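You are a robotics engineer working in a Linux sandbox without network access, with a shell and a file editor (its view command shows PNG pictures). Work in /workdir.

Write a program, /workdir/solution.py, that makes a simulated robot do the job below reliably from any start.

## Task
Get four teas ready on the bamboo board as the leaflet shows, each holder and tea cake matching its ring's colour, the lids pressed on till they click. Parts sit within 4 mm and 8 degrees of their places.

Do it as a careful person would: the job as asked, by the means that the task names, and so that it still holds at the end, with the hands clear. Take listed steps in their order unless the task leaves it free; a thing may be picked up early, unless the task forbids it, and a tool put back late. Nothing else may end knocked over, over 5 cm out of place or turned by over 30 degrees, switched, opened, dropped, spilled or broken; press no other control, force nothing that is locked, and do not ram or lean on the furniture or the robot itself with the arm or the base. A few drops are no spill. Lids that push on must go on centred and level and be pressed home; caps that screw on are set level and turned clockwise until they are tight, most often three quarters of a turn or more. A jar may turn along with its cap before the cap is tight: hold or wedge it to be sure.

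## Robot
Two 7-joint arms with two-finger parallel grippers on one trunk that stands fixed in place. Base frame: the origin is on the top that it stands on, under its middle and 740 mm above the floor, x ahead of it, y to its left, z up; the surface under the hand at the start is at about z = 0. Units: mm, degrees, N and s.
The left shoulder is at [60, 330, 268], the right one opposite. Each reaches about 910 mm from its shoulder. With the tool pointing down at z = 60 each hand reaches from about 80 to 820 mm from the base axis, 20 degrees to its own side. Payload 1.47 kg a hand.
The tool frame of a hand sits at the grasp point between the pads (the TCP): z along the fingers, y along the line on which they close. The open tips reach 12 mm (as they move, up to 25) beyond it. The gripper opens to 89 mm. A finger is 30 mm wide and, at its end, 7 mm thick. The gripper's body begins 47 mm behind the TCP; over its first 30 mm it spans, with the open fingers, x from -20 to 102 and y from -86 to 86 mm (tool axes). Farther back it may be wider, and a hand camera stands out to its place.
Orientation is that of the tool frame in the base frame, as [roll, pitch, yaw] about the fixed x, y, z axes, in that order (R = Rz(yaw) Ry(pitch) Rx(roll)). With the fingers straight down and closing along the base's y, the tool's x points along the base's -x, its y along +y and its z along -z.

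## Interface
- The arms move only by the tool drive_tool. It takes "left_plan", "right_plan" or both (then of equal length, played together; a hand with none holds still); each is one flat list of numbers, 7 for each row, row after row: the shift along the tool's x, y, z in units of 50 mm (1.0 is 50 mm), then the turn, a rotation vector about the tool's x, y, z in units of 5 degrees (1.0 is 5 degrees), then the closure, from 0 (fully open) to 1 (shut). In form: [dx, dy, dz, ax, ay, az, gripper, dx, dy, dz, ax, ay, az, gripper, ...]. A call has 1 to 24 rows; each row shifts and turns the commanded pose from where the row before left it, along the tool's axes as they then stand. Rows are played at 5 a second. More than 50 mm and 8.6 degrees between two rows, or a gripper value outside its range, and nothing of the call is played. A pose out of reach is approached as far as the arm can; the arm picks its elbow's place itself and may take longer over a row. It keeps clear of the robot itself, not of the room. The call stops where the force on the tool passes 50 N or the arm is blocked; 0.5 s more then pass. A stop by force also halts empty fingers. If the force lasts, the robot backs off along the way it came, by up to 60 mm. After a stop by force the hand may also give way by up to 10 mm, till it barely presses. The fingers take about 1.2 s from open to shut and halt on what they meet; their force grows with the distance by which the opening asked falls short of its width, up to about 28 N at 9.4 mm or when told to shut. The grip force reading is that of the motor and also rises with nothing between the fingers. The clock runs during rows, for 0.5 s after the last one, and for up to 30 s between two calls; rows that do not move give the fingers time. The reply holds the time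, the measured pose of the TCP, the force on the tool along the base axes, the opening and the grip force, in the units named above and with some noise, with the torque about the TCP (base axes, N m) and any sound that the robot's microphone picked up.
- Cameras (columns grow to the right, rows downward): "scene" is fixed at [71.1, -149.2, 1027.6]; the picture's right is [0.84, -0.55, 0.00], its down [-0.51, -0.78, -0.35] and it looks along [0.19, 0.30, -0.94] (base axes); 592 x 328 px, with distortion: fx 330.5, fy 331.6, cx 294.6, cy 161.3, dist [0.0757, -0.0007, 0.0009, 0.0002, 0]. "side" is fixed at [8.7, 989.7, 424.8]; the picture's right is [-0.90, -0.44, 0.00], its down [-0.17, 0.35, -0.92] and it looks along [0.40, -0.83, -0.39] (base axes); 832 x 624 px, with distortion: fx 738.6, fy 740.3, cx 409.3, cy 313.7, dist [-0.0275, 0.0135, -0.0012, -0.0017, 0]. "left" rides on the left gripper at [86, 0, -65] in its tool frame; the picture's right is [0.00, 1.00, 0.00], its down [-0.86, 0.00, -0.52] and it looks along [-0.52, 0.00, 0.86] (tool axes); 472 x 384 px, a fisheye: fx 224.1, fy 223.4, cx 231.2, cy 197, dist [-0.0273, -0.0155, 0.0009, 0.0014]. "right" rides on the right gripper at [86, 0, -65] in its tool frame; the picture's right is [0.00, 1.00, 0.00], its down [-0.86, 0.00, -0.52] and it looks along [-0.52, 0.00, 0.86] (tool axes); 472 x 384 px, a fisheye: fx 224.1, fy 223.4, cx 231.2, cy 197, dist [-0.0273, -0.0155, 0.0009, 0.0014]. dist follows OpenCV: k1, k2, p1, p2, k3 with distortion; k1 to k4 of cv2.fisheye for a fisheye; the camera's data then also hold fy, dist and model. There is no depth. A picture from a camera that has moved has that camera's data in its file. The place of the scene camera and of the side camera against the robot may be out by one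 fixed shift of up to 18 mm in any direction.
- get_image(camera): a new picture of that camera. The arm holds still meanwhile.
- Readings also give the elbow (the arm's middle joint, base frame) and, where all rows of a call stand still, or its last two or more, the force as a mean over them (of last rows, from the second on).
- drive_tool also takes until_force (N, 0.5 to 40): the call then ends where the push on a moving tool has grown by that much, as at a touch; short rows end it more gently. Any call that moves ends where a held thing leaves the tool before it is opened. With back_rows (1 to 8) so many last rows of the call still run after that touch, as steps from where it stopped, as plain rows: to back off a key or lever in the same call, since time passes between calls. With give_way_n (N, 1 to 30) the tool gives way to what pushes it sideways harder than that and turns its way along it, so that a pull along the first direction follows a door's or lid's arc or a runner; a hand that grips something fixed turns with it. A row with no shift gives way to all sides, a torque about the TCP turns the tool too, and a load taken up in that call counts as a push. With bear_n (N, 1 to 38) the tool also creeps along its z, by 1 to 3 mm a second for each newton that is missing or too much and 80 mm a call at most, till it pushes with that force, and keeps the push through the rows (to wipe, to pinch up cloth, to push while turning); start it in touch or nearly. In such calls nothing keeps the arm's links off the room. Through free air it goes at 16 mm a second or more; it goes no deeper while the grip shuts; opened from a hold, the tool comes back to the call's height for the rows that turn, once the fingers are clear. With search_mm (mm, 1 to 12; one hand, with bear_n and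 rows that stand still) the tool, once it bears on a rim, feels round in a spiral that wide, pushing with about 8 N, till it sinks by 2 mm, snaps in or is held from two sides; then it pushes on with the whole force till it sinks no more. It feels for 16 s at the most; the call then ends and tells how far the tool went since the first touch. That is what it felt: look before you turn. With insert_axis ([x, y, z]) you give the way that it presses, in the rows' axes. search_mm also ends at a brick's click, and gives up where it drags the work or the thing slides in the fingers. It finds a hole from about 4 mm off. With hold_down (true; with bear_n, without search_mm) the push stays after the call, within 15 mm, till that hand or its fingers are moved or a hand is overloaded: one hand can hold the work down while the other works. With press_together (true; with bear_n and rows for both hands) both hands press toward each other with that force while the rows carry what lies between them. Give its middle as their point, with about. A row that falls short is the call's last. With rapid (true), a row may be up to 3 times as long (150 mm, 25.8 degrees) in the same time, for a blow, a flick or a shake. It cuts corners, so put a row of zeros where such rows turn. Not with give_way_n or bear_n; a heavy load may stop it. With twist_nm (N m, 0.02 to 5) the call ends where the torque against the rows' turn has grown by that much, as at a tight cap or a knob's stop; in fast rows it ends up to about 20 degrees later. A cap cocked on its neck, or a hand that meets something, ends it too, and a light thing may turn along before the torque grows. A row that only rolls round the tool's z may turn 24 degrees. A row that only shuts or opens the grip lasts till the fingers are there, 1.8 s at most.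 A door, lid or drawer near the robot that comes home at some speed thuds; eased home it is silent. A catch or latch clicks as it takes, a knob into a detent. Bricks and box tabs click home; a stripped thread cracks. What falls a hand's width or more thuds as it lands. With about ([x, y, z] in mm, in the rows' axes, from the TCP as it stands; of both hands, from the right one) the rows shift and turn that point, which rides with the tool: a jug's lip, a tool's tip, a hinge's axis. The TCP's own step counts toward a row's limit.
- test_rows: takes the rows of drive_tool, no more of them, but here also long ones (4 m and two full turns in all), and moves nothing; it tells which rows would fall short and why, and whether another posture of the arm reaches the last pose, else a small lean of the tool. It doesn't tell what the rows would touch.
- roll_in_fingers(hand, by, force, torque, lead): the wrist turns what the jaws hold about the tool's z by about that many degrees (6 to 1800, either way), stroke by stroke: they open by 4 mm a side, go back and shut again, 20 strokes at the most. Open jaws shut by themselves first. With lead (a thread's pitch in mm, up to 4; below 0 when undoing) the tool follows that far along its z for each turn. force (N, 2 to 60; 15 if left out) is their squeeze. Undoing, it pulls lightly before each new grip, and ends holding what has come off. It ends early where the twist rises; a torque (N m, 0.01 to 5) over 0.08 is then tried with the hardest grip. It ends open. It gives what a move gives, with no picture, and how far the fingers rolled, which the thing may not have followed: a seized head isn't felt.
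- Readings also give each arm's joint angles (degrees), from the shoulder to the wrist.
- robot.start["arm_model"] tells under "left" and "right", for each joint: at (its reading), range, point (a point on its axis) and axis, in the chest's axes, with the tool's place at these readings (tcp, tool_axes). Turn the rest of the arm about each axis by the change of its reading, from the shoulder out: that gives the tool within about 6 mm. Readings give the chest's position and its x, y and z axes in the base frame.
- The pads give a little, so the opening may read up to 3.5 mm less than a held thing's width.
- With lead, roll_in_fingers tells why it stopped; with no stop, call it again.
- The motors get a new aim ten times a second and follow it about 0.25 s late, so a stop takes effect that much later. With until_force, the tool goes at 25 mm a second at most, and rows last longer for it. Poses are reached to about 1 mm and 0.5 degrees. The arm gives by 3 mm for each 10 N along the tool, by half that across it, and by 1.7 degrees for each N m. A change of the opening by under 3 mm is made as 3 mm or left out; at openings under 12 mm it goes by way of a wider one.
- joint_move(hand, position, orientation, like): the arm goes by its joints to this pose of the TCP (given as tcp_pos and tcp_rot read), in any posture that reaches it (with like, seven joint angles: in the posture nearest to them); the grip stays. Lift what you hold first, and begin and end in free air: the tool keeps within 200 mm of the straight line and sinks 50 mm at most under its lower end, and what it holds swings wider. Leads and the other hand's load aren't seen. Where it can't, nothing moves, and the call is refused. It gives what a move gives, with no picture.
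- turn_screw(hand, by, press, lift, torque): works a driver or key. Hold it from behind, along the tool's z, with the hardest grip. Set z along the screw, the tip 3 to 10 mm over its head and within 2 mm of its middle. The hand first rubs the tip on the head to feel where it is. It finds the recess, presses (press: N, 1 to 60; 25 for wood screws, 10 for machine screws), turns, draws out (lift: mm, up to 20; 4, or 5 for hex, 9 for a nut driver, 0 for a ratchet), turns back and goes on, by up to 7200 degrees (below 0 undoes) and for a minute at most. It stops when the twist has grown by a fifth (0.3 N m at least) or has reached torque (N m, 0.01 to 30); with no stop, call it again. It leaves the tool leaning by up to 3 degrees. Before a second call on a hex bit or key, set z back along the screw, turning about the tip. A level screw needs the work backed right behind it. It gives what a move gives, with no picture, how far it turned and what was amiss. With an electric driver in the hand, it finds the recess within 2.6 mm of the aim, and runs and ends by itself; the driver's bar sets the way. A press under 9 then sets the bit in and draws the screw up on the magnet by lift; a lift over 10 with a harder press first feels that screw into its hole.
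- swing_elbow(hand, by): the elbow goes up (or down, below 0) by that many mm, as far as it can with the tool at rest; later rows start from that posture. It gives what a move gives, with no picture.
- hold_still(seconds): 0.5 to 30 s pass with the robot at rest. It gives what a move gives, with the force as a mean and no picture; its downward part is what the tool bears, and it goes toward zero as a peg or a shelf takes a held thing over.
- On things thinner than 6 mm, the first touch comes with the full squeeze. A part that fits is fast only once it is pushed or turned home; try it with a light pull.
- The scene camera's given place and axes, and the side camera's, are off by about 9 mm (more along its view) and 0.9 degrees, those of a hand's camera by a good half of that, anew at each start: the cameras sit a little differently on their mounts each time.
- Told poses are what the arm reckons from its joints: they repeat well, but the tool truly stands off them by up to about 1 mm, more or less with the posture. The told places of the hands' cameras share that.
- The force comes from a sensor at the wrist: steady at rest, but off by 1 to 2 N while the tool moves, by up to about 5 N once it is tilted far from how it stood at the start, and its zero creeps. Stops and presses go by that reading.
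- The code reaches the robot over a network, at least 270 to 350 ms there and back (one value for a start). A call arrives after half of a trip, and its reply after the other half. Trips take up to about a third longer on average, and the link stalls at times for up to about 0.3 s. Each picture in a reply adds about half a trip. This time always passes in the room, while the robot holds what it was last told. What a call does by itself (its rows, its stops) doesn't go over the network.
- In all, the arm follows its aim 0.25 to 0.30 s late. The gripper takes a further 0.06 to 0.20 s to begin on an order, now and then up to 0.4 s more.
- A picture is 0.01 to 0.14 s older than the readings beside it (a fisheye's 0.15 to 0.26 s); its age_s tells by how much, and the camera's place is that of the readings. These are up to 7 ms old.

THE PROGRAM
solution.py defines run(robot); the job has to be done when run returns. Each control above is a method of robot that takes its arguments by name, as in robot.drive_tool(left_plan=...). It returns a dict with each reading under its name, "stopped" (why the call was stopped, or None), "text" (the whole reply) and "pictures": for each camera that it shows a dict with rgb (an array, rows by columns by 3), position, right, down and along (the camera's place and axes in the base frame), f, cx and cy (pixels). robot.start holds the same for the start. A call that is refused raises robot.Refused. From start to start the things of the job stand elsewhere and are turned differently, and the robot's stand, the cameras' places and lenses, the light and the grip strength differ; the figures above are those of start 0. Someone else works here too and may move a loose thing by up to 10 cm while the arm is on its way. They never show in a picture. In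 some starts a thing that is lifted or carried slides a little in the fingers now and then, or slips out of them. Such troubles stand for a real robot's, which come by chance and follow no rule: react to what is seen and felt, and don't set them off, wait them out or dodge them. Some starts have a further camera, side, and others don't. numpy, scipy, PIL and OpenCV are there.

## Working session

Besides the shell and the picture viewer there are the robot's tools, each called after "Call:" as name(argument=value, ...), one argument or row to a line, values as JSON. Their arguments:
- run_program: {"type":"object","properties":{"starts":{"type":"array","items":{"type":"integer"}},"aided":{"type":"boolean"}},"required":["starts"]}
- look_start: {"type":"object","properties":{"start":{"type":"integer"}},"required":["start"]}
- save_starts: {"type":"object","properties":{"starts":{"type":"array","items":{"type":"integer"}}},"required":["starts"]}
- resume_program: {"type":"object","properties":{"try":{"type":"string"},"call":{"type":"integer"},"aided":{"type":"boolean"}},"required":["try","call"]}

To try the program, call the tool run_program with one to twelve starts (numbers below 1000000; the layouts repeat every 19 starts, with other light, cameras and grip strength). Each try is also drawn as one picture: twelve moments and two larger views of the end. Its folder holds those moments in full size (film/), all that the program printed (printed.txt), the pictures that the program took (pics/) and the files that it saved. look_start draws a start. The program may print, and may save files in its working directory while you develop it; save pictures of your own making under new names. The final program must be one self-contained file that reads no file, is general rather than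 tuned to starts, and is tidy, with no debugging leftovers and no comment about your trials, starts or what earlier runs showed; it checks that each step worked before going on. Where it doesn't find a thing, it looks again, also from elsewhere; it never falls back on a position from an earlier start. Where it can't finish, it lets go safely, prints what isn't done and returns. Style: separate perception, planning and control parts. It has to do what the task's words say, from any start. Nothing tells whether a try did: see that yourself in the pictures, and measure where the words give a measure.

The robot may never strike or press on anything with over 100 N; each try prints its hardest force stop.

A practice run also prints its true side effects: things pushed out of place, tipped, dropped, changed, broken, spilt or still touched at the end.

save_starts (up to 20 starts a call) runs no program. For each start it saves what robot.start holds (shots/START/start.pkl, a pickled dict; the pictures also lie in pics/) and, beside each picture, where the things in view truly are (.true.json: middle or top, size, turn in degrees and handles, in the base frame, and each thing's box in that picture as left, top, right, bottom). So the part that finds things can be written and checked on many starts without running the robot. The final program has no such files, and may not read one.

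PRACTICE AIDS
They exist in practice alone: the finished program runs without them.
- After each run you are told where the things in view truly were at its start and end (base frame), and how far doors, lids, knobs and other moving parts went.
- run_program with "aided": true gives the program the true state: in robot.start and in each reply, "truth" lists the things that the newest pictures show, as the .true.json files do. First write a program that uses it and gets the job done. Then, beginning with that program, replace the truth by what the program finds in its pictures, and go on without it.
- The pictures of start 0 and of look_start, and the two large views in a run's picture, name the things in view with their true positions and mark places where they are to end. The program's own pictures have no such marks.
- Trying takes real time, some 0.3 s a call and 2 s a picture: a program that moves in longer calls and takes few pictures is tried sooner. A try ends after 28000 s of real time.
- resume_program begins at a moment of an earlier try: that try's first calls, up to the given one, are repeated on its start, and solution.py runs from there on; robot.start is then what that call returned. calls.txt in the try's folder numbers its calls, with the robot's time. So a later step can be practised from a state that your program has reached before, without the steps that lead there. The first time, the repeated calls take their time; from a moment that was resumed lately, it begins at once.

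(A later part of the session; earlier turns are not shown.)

```bash
cd /workdir; cat src/f_job.py
```

```text
# =================================================================================================
# The job
# =================================================================================================

CARRY_PACE = 30.0
# Share of the allowed error up to which a placed part is left as it is.
GOOD_FIT = {'holder': 0.6, 'cup': 0.6, 'cake': 0.4, 'lid': 0.4}
MOST_PLACINGS = 4
MOST_EXAMINATIONS = 8
MOST_SETBACKS = 8   # in a row, without a further part getting into its place
# Places from which a hand looks round: x, y outward from the board's middle, z, turn outward.
SURVEY = ((320, 330, 260, 90), (230, 170, 220, 0))
SEARCH = ((330, 60, 260, -90), (400, 280, 260, 140), (250, 520, 260, 0), (300, 480, 260, -60),
          (400, 100, 220, 110), (260, 60, 200, 20))


class Job:
    def __init__(self, robot):
        self.arms = [Arm(robot, 'right'), Arm(robot, 'left')]
        self.arm = None         # the one at work; the other is parked
        self.scene = Scene()
        self.transfer = None    # the plan for the part that was taken last
        self.hold = None        # the part in the hand, in the tool frame
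        self.placings = Counter()   # by kind and ring
        self.given_up = []      # plans that did not work out

    # ---- getting to know the table --------------------------------------------------------------

    def use(self, arm):
        if arm is not self.arm:
            for other in self.arms:
                if other is not arm:
                    other.park()
            self.arm = arm

    def look_from(self, pose):
        self.arm.go(pose, pace=CARRY_PACE if self.hold else 45)
        return self.arm.look()

    def hiding(self, view):
        return [view.tool.carrying(self.hold)] if self.hold else []

    def locate_board(self):
        for x, y in ((300, 20), (300, 160), (300, -120), (230, 60), (380, -40)):
            view = self.look_from(Pose.of((x, y, 260), 90 * self.arm.side))
            board = find_board(view, self.hiding(view), least=0.3)
            if board:
                return board
        raise Setback('the board is not to be seen')

    def calibrate_camera(self):
        """Finds how the camera sits on the hand, from views of the board all round."""
        arm, board = self.arm, self.scene.board or self.locate_board()
        views = []
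        for wrist, across, z in ((-110, -45, 130), (0, 0, 200), (0, 50, 130), (110, 45, 130)):
            turn = azimuth(board.centre - arm.shoulder) - wrist * arm.side
            place = at_height(board.centre + across * heading(turn + 90), z)
            views.append(self.look_from(Pose.of(place, turn)))
        correction, self.scene.board = calibrate(views, board)
        if correction is None:
            raise Setback('the views of the board disagree')
        arm.correction = correction

    def survey(self, arm, place):
        """Looks over the table from a place on an arm's side; gives the view, if it gets there."""
        x, y, z, turn = place
        self.use(arm)
        pose = Pose.of((x, self.scene.board.centre[1] + y * arm.side, z), turn * arm.side)
        if not arm.can_go(pose):
            return None
        view = self.look_from(pose)
        self.scene.update(view)
        return view

    def search(self, kind):
        """Looks round with both hands till all the loose parts of a kind are found, and stand."""
        scene = self.scene
        arms = sorted(self.arms, key=lambda arm: arm is not self.arm)
        scene.false_leads = []
        self.attend_to_fallen()
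        for places, arm in product((SURVEY, SEARCH), arms):
            for place in places:
                view = scene.unfound(kind) and self.survey(arm, place)
                if view and scene.upset:
                    self.follow_up(view, kind)
        scene.upset |= bool(scene.unfound(kind))

    # ---- taking a part --------------------------------------------------------------------------

    def arms_for(self, part):
        return sorted(self.arms, key=lambda arm: apart(arm.shoulder, part.base))

    def pairs(self, kind):
        """The loose parts of a kind with the rings that they would do for, the handiest first."""
        scene = self.scene

        def effort(pair):
            part, ring = pair
            return (not scene.board.covers(part.base), self.arms_for(part)[0] is not self.arm,
                    apart(part.base, scene.board.ring(ring)))

        return sorted(((part, ring) for ring in RING_AT if (kind, ring) not in scene.placed
                       for part in scene.supply(kind, ring)), key=effort)

    def plans(self, part, ring):
        """The plans that an arm can carry out; that arm is then the one at work."""
        for arm in self.arms_for(part):
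            refused = list(self.given_up)
            for transfer in transfers(self.scene, part, ring, arm.shoulder):
                if not any(map(transfer.resembles, refused)):
                    self.use(arm)
                    way = arm.route_to(transfer.grasp) + way_on(arm.shoulder, self.scene, transfer)
                    if arm.reaches(way, GRIP[part.kind].wide):
                        yield transfer
                    refused.append(transfer)

    def approach(self, kind):
        """Brings a hand over a part that it has just seen there, and gives the plan for it."""
        for _ in range(6):
            self.search(kind)
            pairs = self.pairs(kind)
            if not pairs:
                raise Setback(f'a {kind} is not to be seen')
            transfer = next((plan for pair in pairs for plan in self.plans(*pair)), None)
            if transfer is None:
                self.stand_elsewhere(pairs[0][0])
                continue
            self.arm.gap_asked = GRIP[kind].wide
            self.scene.update(self.look_from(transfer.grasp.at_height(TRAVEL_Z)))
            transfer = revised(self.scene, transfer)
            if transfer:
                return transfer
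        raise Setback(f'the {kind} does not stay where it was seen')

    def descend(self, transfer):
        """Goes down to the part, seeing on the way that it is still there; gives the plan anew."""
        arm, part = self.arm, transfer.part
        for height in (reach_in(part) + 12, 0):
            pose = transfer.grasp.shifted(height * UP)
            if arm.feel_to(pose, force=4):
                raise Setback(f'something is in the way to the {part}')
            arm.follow([pose], within=1.2)
            seen = fit_close(arm.look(), transfer.part, self.scene.parts(part))
            if seen is None:
                raise Setback(f'the {part} is not where it was')
            transfer = transfer.aimed_at(seen)
        return transfer

    def close_on(self, transfer, hold):
        self.arm.grip(grip_of(hold).shut)
        if not self.arm.holds:
            raise Setback(f'the fingers missed the {hold}')
        self.transfer, self.hold = transfer, hold
        self.given_up.pop()

    def take(self, transfer):
        arm, part = self.arm, transfer.part
        self.given_up.append(transfer)  # unless it comes to a grip
        transfer = self.descend(transfer)
        self.close_on(transfer, hold_after_grip(transfer, arm.pose))
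        self.scene.pick(part)
        arm.rise_to(carry_height(self.hold))
        self.check_hold(arm.look())

    def check_hold(self, view):
        """Makes sure that the part is in the hand, and sees whether it has slid."""
        if not self.arm.holds:
            raise Setback(f'the {self.hold} has slipped out')
        self.hold = fit_held(view, self.hold) or self.hold

    # ---- putting it in place --------------------------------------------------------------------

    def seat(self):
        return self.scene.seat(self.hold, self.transfer.ring, self.transfer.turn)

    def release_pose(self):
        return release_pose(self.hold, self.seat())

    def carry(self):
        """Carries the part to just above its seat, measuring both on the way."""
        arm, scene, kind = self.arm, self.scene, self.hold.kind
        height = carry_height(self.hold)
        arm.go(beside(self.release_pose(), kind, height), height, CARRY_PACE)
        view = arm.look()
        self.check_hold(view)
        found = scene.refit_board(view, self.hiding(view))
        if kind in RESTS_ON:
            found = scene.refit_placed(view, RESTS_ON[kind], self.transfer.ring, self.hiding(view))
        if not found:
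            raise Setback(f'the place for the {self.hold} is not where it was')
        arm.follow([self.release_pose().at_height(carry_height(self.hold))], CARRY_PACE)
        for _ in range(3):
            above = self.release_pose().shifted(GRIP[kind].entry * UP)
            if arm.feel_to(above, force=4):
                raise Setback(f'something is in the way of the {self.hold}')
            arm.follow([above], within=0.9)
            self.check_hold(arm.look())
            if apart(self.release_pose().position, above.position) < 0.8:
                break

    def set_down(self):
        """Lowers the part into its seat and lets go of it."""
        arm, kind = self.arm, self.hold.kind
        goal = self.release_pose()
        arm.heard = ''
        if not arm.feel_to(goal.shifted(4 * UP), force=4, pace=3):
            depth, force = (0, 2) if kind == 'cake' else (4, 3)
            arm.feel_to(goal.shifted(-depth * UP), force, pace=1.2)
        if kind == 'lid':
            self.press_home()
        elif arm.pose.position[2] > goal.position[2] + 6:
            raise Setback(f'the {self.hold} does not go in')
        if kind == 'cake':
            self.drop_cake()
        else:
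            arm.grip(GRIP[kind].wide)
        key = kind, self.transfer.ring
        self.scene.placed[key], self.hold = self.seat(), None
        self.placings[key] += 1
        arm.follow([goal.shifted(25 * UP)], pace=8)

    def drop_cake(self):
        """Opens no wider than the cup has room for, and feels that the cake has gone."""
        for gap in (29, 32):
            self.arm.grip(gap)
            self.arm.grip(GRIP['cake'].shut)
            if not self.arm.holds:
                return
        raise Setback('the cake does not leave the fingers')

    def press_home(self):
        """Presses down in steps, keeping the hand from wandering, till the lid clicks."""
        arm = self.arm
        start, idle = arm.pose, arm.force[2]
        for _ in range(16):
            if 'snap' in arm.heard or arm.force[2] - idle > 30:
                break
            drift = at_height(start.position - arm.pose.position, 0)
            arm.nudge(0.8 * drift - 2 * UP)
        arm.follow([start.at_height(arm.pose.position[2] + 0.5)])
        if 'snap' not in arm.heard:
            raise Setback('the lid does not click')

    def check_placed(self, kind, ring):
        """Measures the part from above; one that is not at its ring is no longer counted."""
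        if not self.seen_in_place(kind, ring):
            self.scene.unplace(kind, ring)
            raise Setback(f'the {kind} at the {ring} ring is not in place')

    def seen_in_place(self, kind, ring):
        arm, scene = self.arm, self.scene
        poses = [beside(Pose.of(scene.board.ring(ring), arm.aim.turn + swing), kind, TRAVEL_Z)
                 for swing in (0, 60, -60, 120, -120)]
        for pose in islice(filter(arm.can_go, poses), 2):
            view = self.look_from(pose)
            scene.refit_board(view)
            if kind == 'cake':
                scene.refit_placed(view, 'cup', ring)
            if scene.refit_placed(view, kind, ring):
                return True
        return False

    def centre_cake(self, ring):
        """Slides a cake that came to rest off the middle there, under the shut finger tips."""
        arm, scene = self.arm, self.scene
        cake, cup = scene.placed['cake', ring], scene.placed['cup', ring]
        touch = Pose.of(cake.on_axis(cake.height + tip_reach(0)), arm.aim.turn)
        arm.grip(0)
        arm.go(touch.at_height(125), 125, within=1.2)
        arm.feel_to(touch.shifted(5 * UP), force=4)
        if arm.feel_to(touch.shifted(-4 * UP), force=3, pace=1.2):
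            arm.nudge(-1.2 * UP)
            pressing = arm.aim
            for point in centring_stroke(cake.base, cup.base, scene.board.ring(ring)):
                arm.follow([pressing.shifted(at_height(point - cake.base, 0))], pace=1.5)
        arm.rise_to(125, pace=8)

    def centre_cup(self, ring):
        """Takes a closed cup by its lid, lifts it a little and sets it down in the middle."""
        arm, scene, grip = self.arm, self.scene, GRIP['lid']
        lid = scene.placed['lid', ring]
        transfer = Transfer(lid, ring, grasp_pose(lid, arm.aim.turn, (0, 0, 0)), lid.turn)
        arm.gap_asked = grip.wide
        arm.go(transfer.grasp.at_height(TRAVEL_Z))
        transfer = self.descend(transfer)
        place = replace(lid, base=at_height(scene.best_middle(ring), lid.base[2]))
        goal = pose_for(hold_after_grip(transfer, arm.pose), place)
        arm.grip(grip.shut)
        arm.follow([arm.aim.shifted(3 * UP), goal.shifted(3 * UP)], pace=2, within=0.9)
        arm.feel_to(goal.shifted(-3 * UP), force=2, pace=1.2)
        arm.grip(grip.wide)
        arm.rise_to(TRAVEL_Z)

    def correct(self, kind, ring):
        """Has a part that is not well in its place moved there, or taken and set down anew."""
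        scene, key = self.scene, (kind, ring)
        centre = {'cake': self.centre_cake, 'lid': self.centre_cup}.get(kind)
        while scene.avoidable_misfit(*key) > GOOD_FIT[kind] and self.placings[key] < MOST_PLACINGS:
            if centre is None:
                scene.loose.append(scene.placed.pop(key))
                return
            self.placings[key] += 1
            centre(ring)
            self.check_placed(*key)

    # ---- fallen parts ---------------------------------------------------------------------------

    def follow_up(self, view, kind):
        """Goes after what the view shows that may be a fallen part of that kind."""
        self.attend_to_fallen()
        self.scene.look_for_fallen(view, kind)
        self.attend_to_fallen()

    def attend_to_fallen(self):
        """Sees how each part lies that may have fallen, and stands it up if it has."""
        for _ in range(MOST_EXAMINATIONS):
            if not self.scene.fallen():
                return
            part = self.examine(self.scene.fallen()[0])
            if part and part.fallen:
                self.stand_elsewhere(part)
        raise Setback('a fallen part does not come to stand')

    def examine(self, part):
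        scene = self.scene
        self.use(self.arms_for(part)[0])
        self.arm.gap_asked = OPEN
        poses = filter(self.arm.can_go, viewpoints(scene, part, self.arm.shoulder))
        views = [self.look_from(pose) for pose in islice(poses, 3)]
        scene.loose.remove(part)
        seen = len(views) > 1 and how_it_lies(views, part, scene.board, scene.parts())
        if seen:
            scene.loose.append(seen)
        else:
            scene.false_leads.append(part)
        return seen

    def plan_righting(self, part):
        for arm in self.arms_for(part):
            for grasp, release in islice(rightings(self.scene, part, arm.shoulder), 90):
                transfer = Transfer(part, None, grasp, 0)
                if not any(map(transfer.resembles, self.given_up)):
                    self.use(arm)
                    way = [*arm.route_to(backed_off(grasp), TURNING_Z), grasp,
                           *route(arm.shoulder, grasp, release, TURNING_Z), backed_off(release)]
                    if arm.reaches(way, grip_of(part).wide):
                        return transfer, release
        raise Setback(f'no hand can take the {part}')

    def stand_elsewhere(self, part):
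        """Takes a part that has fallen or stands awkwardly, and stands it where there is room."""
        part.fallen = True
        transfer, release = self.plan_righting(part)
        arm, grasp = self.arm, transfer.grasp
        self.given_up.append(transfer)  # unless it comes to a grip
        arm.gap_asked = grip_of(part).wide
        arm.go(backed_off(grasp), TURNING_Z, within=1.2)
        if arm.feel_to(grasp, force=5):
            raise Setback(f'something is in the way to the {part}')
        self.close_on(transfer, grasp.hold_of(part))
        self.scene.pick(part)
        arm.rise_to(TURNING_Z)
        self.put_down(release)

    def put_down(self, goal):
        """Sets the part down elsewhere than in its seat, and draws the fingers back."""
        arm, part = self.arm, goal.carrying(self.hold)
        arm.go(goal.shifted(30 * UP), TURNING_Z, CARRY_PACE)
        arm.feel_to(goal.shifted(-UP), force=3, pace=3)
        arm.grip(grip_of(part).wide)
        self.hold = None
        self.scene.loose.append(part)
        arm.follow([backed_off(arm.aim)], pace=8)
        arm.rise_to(TURNING_Z)

    # ---- when a step goes wrong -----------------------------------------------------------------

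    def put_back(self):
        self.given_up.append(self.transfer)
        self.put_down(pose_for(self.hold, self.transfer.part))

    def recover(self, setbacks):
        """Gets the hand clear and the knowledge of the table up to date."""
        arm, scene = self.arm, self.scene
        arm.aim = arm.pose
        arm.grip(arm.gap_asked)
        lost = None if arm.holds else self.hold
        if lost:
            self.hold, scene.upset = None, True
        if arm.holds and not self.hold:
            arm.grip(min(arm.gap + 16, OPEN))
        arm.rise_to(TURNING_Z, pace=15)
        if scene.board is None:
            return
        if self.hold is None:
            view = arm.look()
            scene.update(view)
            if lost:
                self.look_in_seats(lost)
                self.follow_up(view, lost.kind)
        if setbacks > 1:
            scene.move_board(self.locate_board())
        if self.hold and (setbacks > 2 or self.hold.fallen):
            self.put_back()
            self.inspect()

    def look_in_seats(self, part):
        """Sees whether a part that slipped out has fallen into a place for its kind."""
        scene = self.scene
        for kind, ring in scene.missing():
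            if (kind == part.kind and part.colour in (ring, 'white')
                    and part.colour in scene.unfound(kind)):
                scene.placed[kind, ring] = scene.seat(part, ring, self.transfer.turn)
                if not self.seen_in_place(kind, ring):
                    scene.unplace(kind, ring)
                elif kind == 'lid':     # it has yet to be pressed on
                    scene.loose.append(scene.placed.pop((kind, ring)))
                else:
                    self.correct(kind, ring)

    def inspect(self):
        """Sees that the uppermost part at each ring is still in its place."""
        for ring in RING_AT:
            stack = self.scene.stack(ring)
            if stack:
                self.use(self.arms_for(stack[-1])[0])
                self.check_placed(stack[-1].kind, ring)

    # ---- the whole ------------------------------------------------------------------------------

    def get_ready(self):
        for arm in self.arms:
            if not arm.correction.any():
                self.use(arm)
                self.calibrate_camera()
                for place in SURVEY:
                    self.survey(arm, place)

    def place_next(self):
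        if self.hold is None:
            self.take(self.approach(self.scene.missing()[0][0]))
        kind, ring = self.hold.kind, self.transfer.ring
        self.carry()
        self.set_down()
        self.check_placed(kind, ring)
        self.correct(kind, ring)

    def work(self):
        """Places part after part, till all are seen in place or too much has gone wrong."""
        setbacks, fewest, upset = 0, len(self.scene.missing()), False
        while setbacks <= MOST_SETBACKS:
            try:
                if upset:
                    upset = False
                    self.recover(setbacks)
                self.get_ready()
                if not self.scene.missing():
                    self.inspect()
                    return
                self.place_next()
            except Setback as setback:
                print(f'Setback: {setback}.')
                setbacks, upset = setbacks + 1, True
            if len(self.scene.missing()) < fewest and not upset:
                setbacks, fewest = 0, len(self.scene.missing())

    def leave(self):
        """Lets go safely and takes the hands away."""
        try:
            self.recover(0)
            if self.hold:
                self.put_back()
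            self.arm.gap_asked = OPEN
            self.arm.park()
        except Setback as setback:
            print(f'The hand could not be taken away: {setback}.')

    def report(self):
        for kind, ring in self.scene.missing():
            print(f'Not done: the {kind} at the {ring} ring.')
        off = [key for key in self.scene.placed if self.scene.misfit(*key) > 1]
        for kind, ring in off:
            print(f'Not done: the {kind} at the {ring} ring is too far from its place.')
        if not self.scene.missing() and not off:
            print('All four teas are ready.')


def run(robot):
    job = Job(robot)
    job.work()
    job.leave()
    job.report()
```

```bash
cd /workdir; cat src/b_perception.py | head -420
```

```text
# =================================================================================================
# Perception
# =================================================================================================

# Each colour stands out in one weighted sum of red, green and blue.
COLOUR_WEIGHTS = {'red': (0.9, -1.6, 0.7), 'green': (-1.0, 1.6, -0.6), 'blue': (-0.3, -0.7, 1.0),
                  'yellow': (-0.7, 1.8, -1.1)}
# Hue (direction of log(R/G), log(G/B)) with its spread, and the least saturation.
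COLOUR_HUE = {'red': (0, 28, 0.35), 'green': (145, 30, 0.3), 'blue': (232, 30, 0.35),
              'yellow': (84, 13, 0.55)}
WHITE_SATURATION = 0.27
DAYLIGHT_CAST = np.array([-0.05, -0.07])
LEAST_EDGE = 0.035      # least change of a feature per pixel that counts as an edge
GOOD_MATCH = 0.55       # share of its outline that the picture has to bear out for a part to count
# Circles by which a part that stands on a tray is told, as (height, radius, weight).
TELLING_CIRCLES = {'cup': [(77, 34.5, 0.6), (77, 30.5, -0.4), (4, 22, 0.8)],
                   'holder': [(45.5, 31.2, 1)], 'lid': [(10, 36, 1)], 'cake': [(13, 13.2, 1)]}
LYING_HEIGHT = {'holder': 24, 'cup': 30, 'cake': 12, 'lid': 10}    # of a fallen part's middle
SEARCH_RANGE = 300.0    # round the point under the camera
FIELD_OF_VIEW = 60.0    # from the optical axis


class View:
    """A hand camera's picture, with the pose of the camera and of the gripper that carries it."""

    def __init__(self, picture, tool, gap, correction):
        self.focal = np.array([picture['f'], picture['fy']])
        self.middle = np.array([picture['cx'], picture['cy']])
        self.distortion = np.array(picture['dist'])
        self.told_eye = tool.position + tool.axes @ CAMERA_AT
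        self.told_axes = Rotation.from_matrix(
            np.array([picture['right'], picture['down'], picture['along']]).T).as_matrix()
        self.tool, self.boxes = tool, gripper_boxes(gap)
        self.correct(correction)

        rgb = cv2.GaussianBlur(picture['rgb'].astype(np.float32), (0, 0), 0.6)
        logs = np.log(cv2.GaussianBlur(rgb, (0, 0), 0.5) + 6)
        rgb /= cv2.GaussianBlur(rgb.mean(2), (0, 0), 10)[..., None] + 10
        self.chroma = -np.diff(logs) - np.float32(DAYLIGHT_CAST)
        self.features = {'white': rgb.min(2), 'bright': rgb.max(2)}
        for colour, weights in COLOUR_WEIGHTS.items():
            self.features[colour] = rgb @ np.float32(weights)
            self.features[f'matt {colour}'] = logs @ np.float32(weights)

    def correct(self, correction):
        """Applies the camera's error of mounting: a shift and a turn in its own axes."""
        self.eye = self.told_eye + self.told_axes @ correction[:3]
        self.axes = self.told_axes @ turned(correction[3:])

    def project(self, points):
        """Pixels of points, and whether the picture holds them."""
        local = (points - self.eye) @ self.axes
        off_axis = np.maximum(np.hypot(local[..., 0], local[..., 1]), 1e-9)
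        angle = np.arctan2(off_axis, local[..., 2])
        bent = angle * np.polyval([*self.distortion[::-1], 1], angle ** 2)
        pixels = local[..., :2] * (bent / off_axis)[..., None] * self.focal + self.middle
        size = np.array(self.chroma.shape[1::-1])
        inside = ((pixels > 3) & (pixels < size - 4)).all(-1) & (np.degrees(angle) < FIELD_OF_VIEW)
        return pixels, inside

    def sample(self, image, points):
        pixels = np.moveaxis(self.project(points)[0], -1, 0)[::-1]
        return map_coordinates(image, pixels, order=1, mode='nearest')

    def pixel_size(self, points):
        return np.linalg.norm(points - self.eye, axis=-1) / self.focal[0]

    def shows(self, points, others=()):
        """Which points are in the picture and hidden neither by the gripper nor by other parts."""
        shown = self.project(points)[1]
        start = (self.eye - self.tool.position) @ self.tool.axes
        rays = (points - self.eye) @ self.tool.axes + 1e-9
        for low, high in self.boxes:
            a, b = (low - start) / rays, (high - start) / rays
            enter, leave = np.minimum(a, b).max(-1), np.maximum(a, b).min(-1)
            shown &= ~((enter < leave) & (enter < 1) & (leave > 0))
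        for part in others:
            sight, length = unit(points - self.eye), np.linalg.norm(points - self.eye, axis=-1)
            nearest = sight @ (part.middle - self.eye)
            along = np.minimum(nearest[..., None] + np.arange(-50, 51, 2), length[..., None] - 2)
            shown &= ~part.contains(self.eye + along[..., None] * sight[..., None, :]).any(-1)
        return shown

    def has_colour(self, colour, points):
        x, y = (self.sample(self.chroma[..., i], points) for i in range(2))
        if colour == 'white':
            return np.hypot(x, y) < WHITE_SATURATION
        hue, spread, least = COLOUR_HUE[colour]
        off_hue = wrap(np.degrees(np.arctan2(y, x)) - hue)
        return (np.hypot(x, y) > least) & (np.abs(off_hue) < spread)

    def edge_offsets(self, feature, points, normals, reach):
        """Where, within reach along each normal, the feature falls most steeply; nan if nowhere."""
        pixel = self.pixel_size(points)
        half = int(np.ceil(max(reach / np.median(pixel), 2.0) / 0.5)) + 3
        steps = 0.5 * np.arange(-half, half + 1) * pixel[:, None]
        across = points[:, None] + steps[..., None] * normals[:, None]
        profile = self.sample(self.features[feature], across)
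        fall = -gaussian_filter1d(profile, 1.2, axis=1, order=1, mode='nearest') / 0.5
        before, here, after = fall[:, 2:-4], fall[:, 3:-3], fall[:, 4:-2]
        nearness = 1 - 0.5 * np.linspace(-1, 1, here.shape[1]) ** 2
        peaks = np.where((here >= before) & (here > after), here, 0)
        rows, best = np.arange(len(points)), (peaks * nearness).argmax(1)
        before, here, after = before[rows, best], here[rows, best], after[rows, best]
        fraction = 0.5 * (before - after) / np.minimum(before - 2 * here + after, -1e-9)
        offsets = steps[rows, best + 3] + fraction * 0.5 * pixel
        return np.where(peaks[rows, best] > LEAST_EDGE, offsets, np.nan)


def robust_step(jacobian, offsets, scale, spread, drift):
    """Change of the unknowns that best explains the offsets, heeding few of those that misfit.

    Each unknown is drawn back to its first value, from which it has drifted, as its spread tells.
    """
    found = np.isfinite(offsets)
    jacobian, offsets = jacobian[found], offsets[found]
    stiffness = 1 / np.square(spread)
    step, weights = np.zeros(len(spread)), np.ones(len(offsets))
    for width in (4, 2, 1, 1, 1):
        weighted = jacobian.T * weights / scale ** 2
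        step = np.linalg.solve(weighted @ jacobian + np.diag(stiffness),
                               weighted @ offsets - stiffness * drift)
        weights = 1 / (1 + ((offsets - jacobian @ step) / (width * scale)) ** 2) ** 2
    return step


def close_share(view, points, offsets):
    """Share of the points that have an edge right at them."""
    return float(np.mean(np.abs(offsets) < 0.5 + 0.7 * view.pixel_size(points)))


def in_work_area(points):
    x, y = points[..., 0], points[..., 1]
    return (x > -20) & (x < LEAFLET_X) & (np.abs(y) < 680) & (np.hypot(x, y) > 70)


def circle_seeds(view, colours, circles, count, matt=False):
    """For each colour, the likeliest places of a thing that shows these level circles.

    A circle is (height, radius, weight); with a weight over 0 the colour falls outward across it.
    """
    cell, span = 2.0, min(1.4 * view.eye[2], SEARCH_RANGE) + 40
    ticks = np.arange(-span, span, cell)
    grid = np.stack(np.meshgrid(ticks, ticks, 0, indexing='ij'), -1)[:, :, 0]
    grid += at_height(view.eye, 0)
    ticks = cell * np.arange(-22, 23)
    spokes = np.stack(np.meshgrid(ticks, ticks, indexing='ij'), -1)
    scores = dict.fromkeys(colours, 0.0)
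    for z, radius, weight in circles:
        shown = cv2.resize(np.uint8(view.shows(grid[::3, ::3] + z * UP)), grid.shape[:2])
        pixels = np.float32(view.project(grid + z * UP)[0])
        band = np.exp(-0.5 * ((np.linalg.norm(spokes, axis=-1) - radius) / 1.5) ** 2)
        kernel = -weight * unit(spokes) * (band / band.sum())[..., None]
        for colour in colours:
            flat = cv2.remap(view.features['matt ' * matt + colour], pixels, None, cv2.INTER_LINEAR)
            slope = np.stack(np.gradient(cv2.GaussianBlur(flat, (0, 0), 0.8)), -1)
            slope *= (shown / np.sqrt((slope ** 2).sum(-1) + 0.04 ** 2))[..., None]
            for i in range(2):
                scores[colour] += cv2.filter2D(slope[..., i], -1, kernel[..., i],
                                               borderType=cv2.BORDER_CONSTANT)
    seeds = []
    for colour, score in scores.items():
        peaks = (score == maximum_filter(score, 7)) & (score > 0.2) & in_work_area(grid)
        seeds += [(colour, seed) for seed in grid[peaks][np.argsort(-score[peaks])[:count]]]
    return seeds


# ---- the board, and the hand cameras' mounting --------------------------------------------------

def ring_edges(view, board, reach, others=()):
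    """Points on the rings' edges, their normals across the line of sight, and the offsets seen."""
    spokes = heading(np.arange(0, 360, 6.0))
    found = [(np.zeros((0, 3)), np.zeros((0, 3)), np.zeros(0))]
    for colour in RING_AT:
        for radius, outward in zip(RING_RADII, (-1, 1)):
            points = board.ring(colour) + radius * spokes
            normals = unit(np.cross(points - view.eye, np.cross(spokes, UP))) * outward
            normals *= np.sign((normals * spokes).sum(1) * outward)[:, None]
            shown = view.shows(points, others) & view.shows(points + 2 * normals, others)
            if shown.any():
                points, normals = points[shown], normals[shown]
                found.append((points, normals, view.edge_offsets(colour, points, normals, reach)))
    return [np.concatenate(column) for column in zip(*found)]


def board_jacobian(board, points, normals):
    swing = np.radians(np.cross(UP, points - board.centre))
    return np.column_stack([normals[:, :2], (normals * swing).sum(1)])


def fit_board(view, board, others=(), reaches=(4, 2, 1.2), least=0.5):
    """The board's pose near a guess, or None if the picture does not bear it out."""
    for reach in reaches:
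        points, normals, offsets = ring_edges(view, board, reach, others)
        if len(points) < 50:
            return None
        step = robust_step(board_jacobian(board, points, normals), offsets, reach / 4,
                           (10, 10, 5), 0)
        board = Board(board.centre + [step[0], step[1], 0], board.turn + step[2])
    points, _, offsets = ring_edges(view, board, 1.2, others)
    return board if close_share(view, points, offsets) >= least else None


def find_board(view, others=(), least=0.5):
    """Searches the whole picture for rings that lie as those of the board do."""
    seeds = circle_seeds(view, RING_AT, [(BOARD_Z, RING_RADII[1], 1)], 3)
    guesses = []
    for first, a in seeds:
        for second, b in seeds:
            link = np.subtract(RING_AT[second], RING_AT[first])
            if first < second and abs(apart(a, b) - np.linalg.norm(link)) < 9:
                board = Board(np.zeros(3), wrap(azimuth(b - a) - azimuth(link)))
                middle = (a + b - board.ring(first) - board.ring(second)) / 2
                board.centre = at_height(middle, BOARD_Z)
                rings = {colour for colour, seed in seeds if apart(seed, board.ring(colour)) < 12}
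                guesses.append((len(rings), board))
    for _, guess in sorted(guesses, key=lambda entry: -entry[0])[:5]:
        board = fit_board(view, guess, others, (6, 4, 2, 1.2), least)
        if board:
            return board
    return None


def calibrate(views, board):
    """The hand camera's error of mounting and the board's pose, from views of the empty board.

    Gives None for both if the views do not agree.
    """
    correction = np.zeros(6)
    boards = [fit_board(view, board, reaches=(14, 10, 6, 4, 3), least=0) for view in views]
    if None in boards:
        return None, None
    for reach in (4, 3, 2, 1.5, 1.2, 1.2):
        rows, misfits = [], []
        for view, own in zip(views, boards):
            points, normals, offsets = ring_edges(view, own, reach)
            on_board = board.centre + (points - own.centre) @ turned((board.turn - own.turn) * UP).T
            swing = np.radians(np.cross(points - view.eye, normals))
            rows.append(np.hstack([-normals @ view.told_axes, -swing @ view.told_axes,
                                   board_jacobian(board, on_board, normals)]))
            misfits.append(offsets - (normals * (on_board - points)).sum(1))
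        step = robust_step(np.vstack(rows), np.concatenate(misfits), reach / 3,
                           (3, 3, 6, 0.2, 0.2, 0.2, 50, 50, 50), np.r_[correction, 0, 0, 0])
        correction = correction + step[:6]
        board = Board(board.centre + [step[6], step[7], 0], board.turn + step[8])
        boards = [board] * len(views)
        for view in views:
            view.correct(correction)
    for view in views:
        points, _, offsets = ring_edges(view, board, 1.2)
        if close_share(view, points, offsets) < 0.6:
            return None, None
    return correction, board


# ---- the parts ----------------------------------------------------------------------------------

def outline(part, eye):
    """Points of a part's outline as seen from the eye, with outward normals across the sight."""
    local_eye = part.to_local(eye)
    distance, facing = max(np.hypot(*local_eye[:2]), 1e-6), azimuth(local_eye)
    profile = PROFILE[part.kind]
    points, tangents = [], []
    spokes = heading(np.arange(0, 360, 5.0))
    for z, radius in profile:
        points.append(radius * spokes + z * UP)
        tangents.append(np.cross(UP, spokes))
    for (z0, r0), (z1, r1) in zip(profile, profile[1:]):
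        grazing = (r0 + (r1 - r0) / (z1 - z0) * (local_eye[2] - z0)) / distance
        if abs(grazing) < 1 and z1 - z0 > 3:
            for spoke in heading(facing + np.degrees(np.arccos(grazing)) * np.array([-1, 1])):
                low, high = r0 * spoke + z0 * UP, r1 * spoke + z1 * UP
                points.append(np.linspace(low, high, int((z1 - z0) / 2.5) + 2)[1:-1])
                tangents.append(np.tile(high - low, (len(points[-1]), 1)))
    points = part.to_world(np.vstack(points))
    normals = unit(np.cross(points - eye, part.to_world(np.vstack(tangents)) - part.base))
    normals *= np.sign((normals * (points - part.middle)).sum(1))[:, None]
    free = beside_body(part, eye, points + 0.25 * normals)
    return points[free], normals[free]


def beside_body(part, eye, points):
    """Which points are seen neither in front of the part's body nor behind it."""
    along_sight = np.arange(-90, 90, 1.0)[:, None] * unit(points - eye)[:, None]
    return ~part.contains(points[:, None] + along_sight).any(1)


def handle_outline(part, eye):
    line = part.to_world(HANDLE)
    across = unit(np.cross(line - eye, np.gradient(line, axis=0)))
    normals = np.vstack([across, -across])
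    points = np.vstack([line, line]) + HANDLE_RADIUS * normals
    passing = np.cross(line - eye, unit(points + 0.7 * normals - eye)[:, None])
    free = np.linalg.norm(passing, axis=-1).min(1) > HANDLE_RADIUS
    free &= beside_body(part, eye, points + normals)
    return points[free], normals[free]


def contours(part, eye):
    """Lines across which a feature falls, as (feature, points, normals).

    Of a holder that is not close by only the rim counts: its glossy wall mirrors the table. The
    skirt of a lid that lies on the table is mostly in shadow, so its edge is left out.
    """
    def rim(radius, outward):
        spokes = heading(np.arange(0, 360, 5.0))
        points = part.to_world(radius * spokes + RIM[part.kind][0] * UP)
        normals = unit(np.cross(points - eye, part.to_world(np.cross(UP, spokes)) - part.base))
        return points, normals * outward * np.sign((normals @ part.frame * spokes).sum(1))[:, None]

    close = np.linalg.norm(part.base - eye) < 165
    if part.kind == 'holder' and not close and not part.fallen:
        lines = [(part.colour, *rim(RIM['holder'][2], 1))]
    elif part.kind == 'lid' and part.base[2] < 30 and not part.fallen:
        points, normals = outline(replace(part, kind='lid without skirt'), eye)
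        plain = normals[:, 2] > (-0.25 if close else -1)
        lines = [('white', points[plain], normals[plain])]
    else:
        lines = [(part.feature, *outline(part, eye))]
    if part.kind in RIM and part.to_local(eye)[2] > part.height + 20 * part.fallen:
        lines.append(('bright', *rim(RIM[part.kind][1], -1)))
    return lines


def part_edges(view, part, reach, others):
    """The part's edges in view, as ring_edges gives them, and the share of them that is in view."""
    lines = contours(part, view.eye)
    found = [(np.zeros((0, 3)), np.zeros((0, 3)), np.zeros(0))]
    for feature, points, normals in lines:
        shown = view.shows(points + normals, others) & view.shows(points - normals, others)
        if shown.any():
            points, normals = points[shown], normals[shown]
            found.append((points, normals, view.edge_offsets(feature, points, normals, reach)))
    points, normals, offsets = [np.concatenate(column) for column in zip(*found)]
    return points, normals, offsets, len(points) / sum(len(line[1]) for line in lines)


def match_of(view, part, others, least_shown):
    """Share of the part's outline that the picture bears out; 0 if it shows too little of it."""
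    points, _, offsets, shown = part_edges(view, part, 1.5, others)
    inside = points + 5 * unit(part.on_axis(0.6 * part.height) - points)
    if shown < least_shown or view.has_colour(part.colour, inside).mean() <= 0.25:
        return 0.0
    return close_share(view, points, offsets)


def fit_part(views, guess, others=(), reaches=(5, 3, 1.5), shifts=None, turns=(), least_shown=0.3):
    """Moves a guess onto the edges in the pictures; its match tells how well they bear it out.

    shifts and turns list the ways in which it may move, each a vector as long as is likely.
    """
    shifts = np.array([(10, 0, 0), (0, 10, 0)] if shifts is None else shifts, float)
    turns = np.array(turns, float).reshape(-1, 3)
    part = replace(guess, match=0.0, seen_from=views[-1].eye)
    drift = np.zeros(len(shifts) + len(turns))
    for reach in reaches:
        *edges, shown = zip(*(part_edges(view, part, reach, others) for view in views))
        if max(shown) < least_shown:
            return part
        points, normals, offsets = map(np.concatenate, edges)
        pivot = part.on_axis(0.8 * part.height)
        swing = np.radians(np.cross(points - pivot, normals))
        step = robust_step(np.hstack([normals @ shifts.T, swing @ turns.T]), offsets,
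                           max(reach / 4, 0.4), np.ones(len(drift)), drift)
        drift += step
        rotation = turned(step[len(shifts):] @ turns)
        part.base = pivot + rotation @ (part.base - pivot) + step[:len(shifts)] @ shifts
        part.frame = rotation @ part.frame
    part.match = np.mean([match_of(view, part, others, least_shown) for view in views])
    return part


def with_turn(view, part, others=(), within=180):
    """The part, turned about its axis so that a holder's handle lies as in the picture."""
    if part.kind != 'holder':
        return part
    angles = np.arange(-within, within, 2.0)
    spin = Rotation.from_rotvec(angles[:, None] * UP, degrees=True).as_matrix()
    points = part.to_world(np.einsum('aij,pj->api', spin, HANDLE[::2]))
    sideways = (heading(angles + 90) @ part.frame.T)[:, None]

    def colour(offset):
        return view.sample(view.features[part.colour], points + offset * sideways)

    contrast = np.minimum(colour(-1) - colour(-7), colour(1) - colour(7))
    score = (np.clip(contrast, -0.2, 1.0) * view.shows(points, [part, *others])).sum(1)
    seen = replace(part, frame=part.frame @ spin[gaussian_filter1d(score, 1, mode='wrap').argmax()])
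    for reach in (4, 2.5, 1.5):
        points, normals = handle_outline(seen, view.eye)
        shown = view.shows(points, others)
        if shown.sum() < 6:
            return replace(part, handle_seen=False)
        points, normals = points[shown], normals[shown]
        offsets = view.edge_offsets(part.colour, points, normals, reach)
        swing = np.radians(np.cross(points - seen.base, normals)) @ seen.frame[:, 2:]
        seen.frame = seen.frame @ turned(robust_step(swing, offsets, reach / 4, [5], 0) * UP)
    seen.handle_seen = close_share(view, points, offsets) >= 0.5
    return seen if seen.handle_seen else replace(part, handle_seen=False)


def level_under(view, part, board):
    """Height of what a part stands on: its seat, the board, a grey tray or the wooden table."""
    if board.covers(part.base):
        sunk = min(apart(part.base, board.ring(colour)) for colour in RING_AT) < 9
        return SEAT_Z[part.kind] if sunk else BOARD_Z
    around = at_height(part.base, TRAY_Z) + (part.radius + 5) * heading(np.arange(0, 360, 10.0))
    around = around[view.shows(around, [part])]
    warmth = view.sample(view.chroma.sum(2), around)
    return TABLE_Z if np.sum(warmth > 0.35) > 0.7 * len(around) else TRAY_Z


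def fit_standing(view, guess, board, others):
    """An upright part near the guess, at the level of what it stands on."""
    part = fit_part([view], guess, others)
    if part.match > 0.3:
        level = level_under(view, part, board)
        if level != part.base[2]:
            part = fit_part([view], part.at_level(level), others)
```

```bash
cd /workdir; sed -n 421,711p src/b_perception.py; sed -n 138,175p src/d_planning.py
```

```text
    return part


def fit_close(view, part, others):
    """A part that was seen from above, from close by: the two sights tell tray from table."""
    if part_edges(view, part, 1.5, others)[3] < 0.25:
        return part     # it is hidden from here
    levels = (TABLE_Z, TRAY_Z) if part.base[2] <= TRAY_Z else (part.base[2],)
    fits = [(guess, fit_part([view], guess, others, least_shown=0.2))
            for guess in map(part.at_level, levels)]
    guess, seen = min(fits, key=lambda fit: apart(fit[0].base, fit[1].base) - 3 * fit[1].match
                      + 0.2 * abs(fit[0].base[2] - part.base[2]))
    there = seen.match > 0.35 and apart(seen.base, guess.base) < 4
    return with_turn(view, seen, within=20) if there else None


def overlap(a, b):
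    return apart(a.middle, b.middle) < a.radius + b.radius - 10


def find_parts(view, board, known):
    """The upright parts in the picture, other than those that are known already."""
    found = []
    for kind, circles in TELLING_CIRCLES.items():
        colours, count = (RING_AT, 3) if kind in COLOURED else (['white'], 8)
        z, radius, _ = circles[0]
        for colour, seed in circle_seeds(view, colours, circles, count, matt=kind == 'cake'):
            part, others = Part(kind, colour, at_height(seed, TRAY_Z)), known + found
            inside = at_height(seed, z) + (radius - 5) * heading(np.arange(0, 360, 15.0))
            if (view.has_colour(colour, inside).mean() < 0.2
                    or any(overlap(part, other) for other in others)):
                continue
            part = fit_standing(view, part, board, others)
            if part.match > (0.8 if kind == 'lid' else GOOD_MATCH):
                part = with_turn(view, part, others)
                may_be_ring = kind == 'holder' and not part.handle_seen and board.covers(part.base)
                if not may_be_ring:
                    found.append(part)
    return found


def in_line(eye, point, part):
    """Whether the point is seen where the part is."""
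    return np.linalg.norm(np.cross(unit(point - eye), part.middle - eye)) < 0.4 * part.radius


def fallen_guesses(view, model, board, known, count=8):
    """The likeliest poses of a fallen part, from its silhouettes at all slants and turns."""
    step = model.radius / 8
    ticks = np.arange(-SEARCH_RANGE, SEARCH_RANGE, step)
    grid = np.stack(np.meshgrid(ticks, ticks, 0, indexing='ij'), -1)[:, :, 0]
    grid += at_height(view.eye, LYING_HEIGHT[model.kind])
    grid[..., 2] += np.where(board.covers(grid), BOARD_Z, TRAY_Z)
    tried = in_work_area(grid) & (unit(view.eye - grid)[..., 2] > 0.6)
    tried[tried] = view.has_colour(model.colour, grid[tried])
    tried[tried] = view.shows(grid[tried])
    if not tried.any():
        return []

    sights = unit(grid[tried] - view.eye)
    sideways = unit(np.cross(sights, (1, 0, 0)))
    fan = heading(np.arange(0, 360, 10.0))
    spokes = fan[:, :2] @ np.stack([sideways, np.cross(sights, sideways)], 1)
    radii = step * np.arange(1, 15)[:, None]
    points = np.float32(grid[tried][:, None, None] + radii * spokes[:, :, None])
    profile = view.sample(view.features[model.feature], points)
    fall = profile[..., :-2] - profile[..., 2:]
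    fall = np.fft.rfft(fall / np.hypot(fall, 0.25), axis=1)

    slants, scores = (0, 30, 50, 70, 90), []
    for slant in slants:
        part = model.tipped((0, slant, 0))
        beside = beside_body(part, 1e4 * UP, part.middle + (radii * fan[:, None]).reshape(-1, 3))
        edge = np.diff(beside.reshape(len(fan), -1)).astype(float)
        edge = np.fft.rfft(edge[:, 1:] + edge[:, :-1], axis=0)
        scores.append(np.fft.irfft((fall * edge.conj()).sum(2), axis=1))
    scores = np.hstack(scores)
    best = np.zeros(tried.shape)
    best[tried] = scores.max(1)
    peaks = np.flatnonzero((best == maximum_filter(best, 5))[tried])
    guesses = []
    for i in peaks[np.argsort(-best[tried][peaks])]:
        slant, turn = divmod(scores[i].argmax(), len(fan))
        middle = grid[tried][i]
        if len(guesses) < 2 * count and not any(in_line(view.eye, middle, p) for p in known):
            across, along = np.sin(np.radians(slants[slant])), np.cos(np.radians(slants[slant]))
            guesses += [model.lying(middle, across * spokes[i, turn] + sign * along * sights[i])
                        for sign in (-1, 1)]
    return guesses


def fit_fallen(views, guesses, board, known):
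    """The best fit that one of the guesses leads to; only several views tell a part's height."""
    shifts = 15 * np.eye(3)[:2 + (len(views) > 1)]

    def fitted(guess, reaches):
        others = [part for part in known if apart(part.middle, guess.middle) < 140]
        return fit_part(views, guess, others, reaches, shifts, 25 * guess.frame.T[:2])

    def merit(part):
        rests_on = (SEAT_Z['holder'], BOARD_Z) if board.covers(part.middle, 15) else (0, TRAY_Z)
        sunk, afloat = rests_on[0] - part.lowest, part.lowest - rests_on[1]
        return part.match - np.clip(sunk - 3, 0, 50) / 30 - np.clip(afloat - 3, 0, 10) / 60

    fits = [fitted(guess, guess.radius / np.array([4, 4, 8])) for guess in guesses]
    fits = [fitted(fit, (4, 3, 2, 1.5)) for fit in sorted(fits, key=merit)[-6:]]
    return max(fits, key=merit, default=None)


def how_it_lies(views, part, board, known):
    """A part that may lie any way up, from views all round; None if they do not bear it out."""
    guesses = [guess for view in views for guess in fallen_guesses(view, part, board, known)
               if apart(guess.middle, part.middle) < 50]
    part = fit_fallen(views, [part, *guesses], board, known)
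    guesses = [part.lying(part.middle, turned(tilt * hinge) @ UP)
               for tilt, count in ((0, 1), (40, 6), (80, 10), (125, 8), (180, 1))
               for hinge in heading(np.arange(count) * 360 / count)]
    part = fit_fallen(views, [part, *guesses], board, known)
    level = level_under(views[0], part.lying(part.middle, UP), board)
    middle = at_height(part.middle, level + part.height / 2)
    standing = fit_part(views, replace(part.lying(middle, UP), fallen=False), known)
    upside_down = fit_part(views, part.lying(middle, -UP), known)
    part = max(standing, upside_down, replace(part, match=part.match - 0.1), key=lambda p: p.match)
    if part.match < 0.62:
        return None
    return max((with_turn(view, part, known) for view in views), key=lambda p: p.handle_seen)


def fit_held(view, hold):
    """How a part lies in the fingers now, given how it lay; None if the picture does not tell.

    Parts slide mostly along the fingers. The tall ones may also rock between the pads.
    """
    x, y, z = view.tool.axes.T
    shifts = (0.3 * x, 0.5 * y, 3 * z)
    turns = {'cup': (1.5 * x, 2 * y), 'holder': (0.3 * x, 1.5 * y)}.get(hold.kind, ())
    best = before = fit_part([view], view.tool.carrying(hold), reaches=(), least_shown=0.2)
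    for slide in (0, 4, -4, 8, -8):
        guess = replace(before, base=before.base + slide * z)
        part = fit_part([view], guess, shifts=shifts, turns=turns, least_shown=0.2)
        if part.match > best.match + 0.15:
            best = part
        if best.match > 0.7:
            break
    if best.match < 0.45:
        return None
    ends = [np.array([part.base, part.on_axis(part.height)]) - view.eye for part in (before, best)]
    if np.linalg.norm(np.cross(unit(ends[0]), ends[1]), axis=1).max() < 1.3:
        best = replace(before, match=best.match)    # no slide shows across the line of sight
    return view.tool.hold_of(with_turn(view, best, within=20))


class Scene:
    """What is known to stand where."""

    def __init__(self):
        self.board = None
        self.loose = []
        self.placed = {}    # by kind and ring
        self.vacated = []   # places off the board from which parts were taken
        self.upset = False  # whether parts may have fallen
        self.false_leads = []   # what seemed to be a fallen part and was none

    def parts(self, *but):
        return [part for part in self.loose + list(self.placed.values()) if part not in but]

    def stack(self, ring):
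        return [self.placed[kind, ring] for kind in STEPS if (kind, ring) in self.placed]

    def missing(self):
        return [(kind, ring) for kind in STEPS for ring in RING_AT
                if (kind, ring) not in self.placed]

    def update(self, view):
        """Finds the loose parts in a picture and forgets those that are plainly gone."""
        for part in list(self.loose):
            others = self.parts(part)
            if (part.fallen or apart(part.base, view.eye) > 260
                    or part_edges(view, part, 1.5, others)[3] < 0.7):
                continue
            seen = fit_standing(view, part, self.board, others)
            if seen.match < 0.35:
                self.loose.remove(part)
            elif seen.match > GOOD_MATCH and (seen.seen_over < 1.1 * part.seen_over
                                              or apart(seen.base, part.base) > 3):
                self.loose[self.loose.index(part)] = with_turn(view, seen, others)
        self.loose += [replace(part, fallen=self.upset)
                       for part in find_parts(view, self.board, self.parts())]

    def look_for_fallen(self, view, kind):
        """Notes what looks most like a fallen part, for each part of a kind that is not found."""
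        for colour in self.unfound(kind):
            model = Part(kind, colour, np.zeros(3), fallen=True)
            guesses = fallen_guesses(view, model, self.board, self.parts() + self.false_leads)
            part = fit_fallen([view], guesses, self.board, self.parts())
            if part and part.match > 0.4:
                self.loose.append(part)

    def fallen(self):
        return [part for part in self.loose if part.fallen]

    def pick(self, part):
        self.loose.remove(part)
        if not part.fallen and not self.board.covers(part.base):
            self.vacated.append(part.base)

    def again(self, part):
        """The present entry of a loose part; None if it has gone from its place."""
        same = [p for p in self.loose
                if str(p) == str(part) and apart(p.base, part.base) < 8 and not p.fallen]
        return same[0] if same else None

    def supply(self, kind, ring):
        """The loose parts that would do for a ring; of a coloured kind, only the surest one."""
        parts = [p for p in self.loose if p.kind == kind and p.colour in (ring, 'white')]
        parts.sort(key=lambda part: part.seen_over / 1000 - part.match)
        lacking = sum(key[0] == kind for key in self.missing())
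        return parts[:1 if kind in COLOURED else lacking]

    def unfound(self, kind):
        """The colours in which fewer loose parts of a kind are known than the rings lack."""
        wanted = Counter(ring if kind in COLOURED else 'white'
                         for lacking, ring in self.missing() if lacking == kind)
        return list(wanted - Counter(part.colour for part in self.loose if part.kind == kind))

    def seat(self, part, ring, turn):
        """The part as it is to stand at the ring, on what is there already."""
        middle = self.board.ring(ring)
        if part.kind in RESTS_ON:
            below = self.placed[RESTS_ON[part.kind], ring].base
            middle = (middle + below) / 2 if part.kind == 'cup' else below
        return Part(part.kind, part.colour, at_height(middle, SEAT_Z[part.kind]), turned(turn * UP))

    def best_middle(self, ring):
        """Where the cup has to stand for it and its cake to be nearest to their places."""
        holder, cup, cake = self.stack(ring)[:3]
        return (2 * self.board.ring(ring) + holder.base + cup.base - cake.base) / 3

    def move_cup(self, ring, middle):
        """Notes that a cup now stands there, with all that is in it and on it."""
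        shift = at_height(middle - self.placed['cup', ring].base, 0)
        for part in self.stack(ring)[1:]:
            part.base = part.base + shift

    def misfit(self, kind, ring):
        """How far a placed part is from its place, as a share of what the task allows."""
        part = self.placed[kind, ring]
        shift = apart(part.base, self.board.ring(ring))
        if kind in RESTS_ON:
            shift = max(shift, apart(part.base, self.placed[RESTS_ON[kind], ring].base))
        skew = abs(wrap(part.turn - self.board.turn)) if kind == 'holder' else 0
        return max(shift / ALLOWED_SHIFT, skew / ALLOWED_TURN)

    def avoidable_misfit(self, kind, ring):
        """As much of that as moving this part could mend; a lid is moved with its cup."""
        part = self.placed[kind, ring]
        if kind == 'holder':
            return self.misfit(kind, ring)
        best = self.best_middle(ring) if kind == 'lid' else self.seat(part, ring, 0).base
        return apart(part.base, best) / ALLOWED_SHIFT

    def refit_board(self, view, hiding=()):
        board = fit_board(view, self.board, self.parts() + list(hiding), least=0.4)
        if board:
            self.move_board(board)
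        return board is not None

    def move_board(self, board):
        spin = turned((board.turn - self.board.turn) * UP)
        for part in self.placed.values():
            part.base = board.centre + spin @ (part.base - self.board.centre)
            part.frame = spin @ part.frame
        self.board = board

    def refit_placed(self, view, kind, ring, hiding=()):
        """Measures a placed part anew; tells whether it was found in its place."""
        part = self.placed[kind, ring]
        others = self.parts(*self.stack(ring)) + list(hiding)
        if kind == 'cup':
            others.append(self.placed['holder', ring])
        seen = fit_part([view], part, others, reaches=(8, 5, 3, 1.5))
        if seen.match > 0.5:
            if kind in ('cup', 'lid'):
                self.move_cup(ring, seen.base)
            self.placed[kind, ring] = with_turn(view, seen, others)
        return seen.match > 0.5

    def unplace(self, kind, ring):
        """Forgets that a part is in its place, and all that was on it."""
        for above in STEPS[STEPS.index(kind):]:
            self.placed.pop((above, ring), None)
def beside(pose, kind, z):
    """The pose at height z from which the camera looks down on the place under the given one."""
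    return pose.at_height(z).shifted(-GRIP[kind].aside * heading(pose.turn))


def column(middle, radius, top):
    """Points on the wall and the top of an upright cylinder."""
    spokes = heading(np.linspace(0, 360, int(radius) + 6, endpoint=False))
    rings = [(radius, z) for z in np.arange(top, 0, -8.0)] + [(radius / 2, top)]
    return np.vstack([at_height(middle, z) + r * spokes for r, z in rings])


def column_round(part):
    tilt = np.radians(part.tilt)
    across, along = np.sin(tilt), abs(np.cos(tilt))
    return column(part.middle, part.radius + across * part.height / 2,
                  part.middle[2] + along * part.height / 2 + across * part.radius)


def handle_points(part):
    return part.to_world(np.vstack([HANDLE + (dx, dy, 2) for dx in (-3, 3) for dy in (-4, 4)]))


def obstacle_points(parts, board):
    """Points on all that a hand must keep clear of: parts, board, leaflet, mast and pedestals."""
    points = [column_round(part) for part in parts]
    points += [handle_points(part) for part in parts if part.kind == 'holder']
    points += [column(pedestal, 50, 270) for pedestal in PEDESTALS]
    points += [column((0, 0), 35, 330), column((0, 0), 58, 110), column((55, 0), 32, 110)]
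    y, z = np.meshgrid(board.centre[1] + np.arange(-260, 261, 12.0), np.arange(0, 280, 12.0))
    points.append(np.stack([LEAFLET_X + LEAFLET_SLOPE * z, y, z], -1).reshape(-1, 3))
    corners = BOARD_HALF * [(1, 1), (1, -1), (-1, -1), (-1, 1), (1, 1)]
    corners = board.centre + corners @ heading(np.array([board.turn, board.turn + 90]))
    points += [np.linspace(a, b, 32) for a, b in zip(corners, corners[1:])]
    return np.vstack(points)


def hand_boxes(gap):
```

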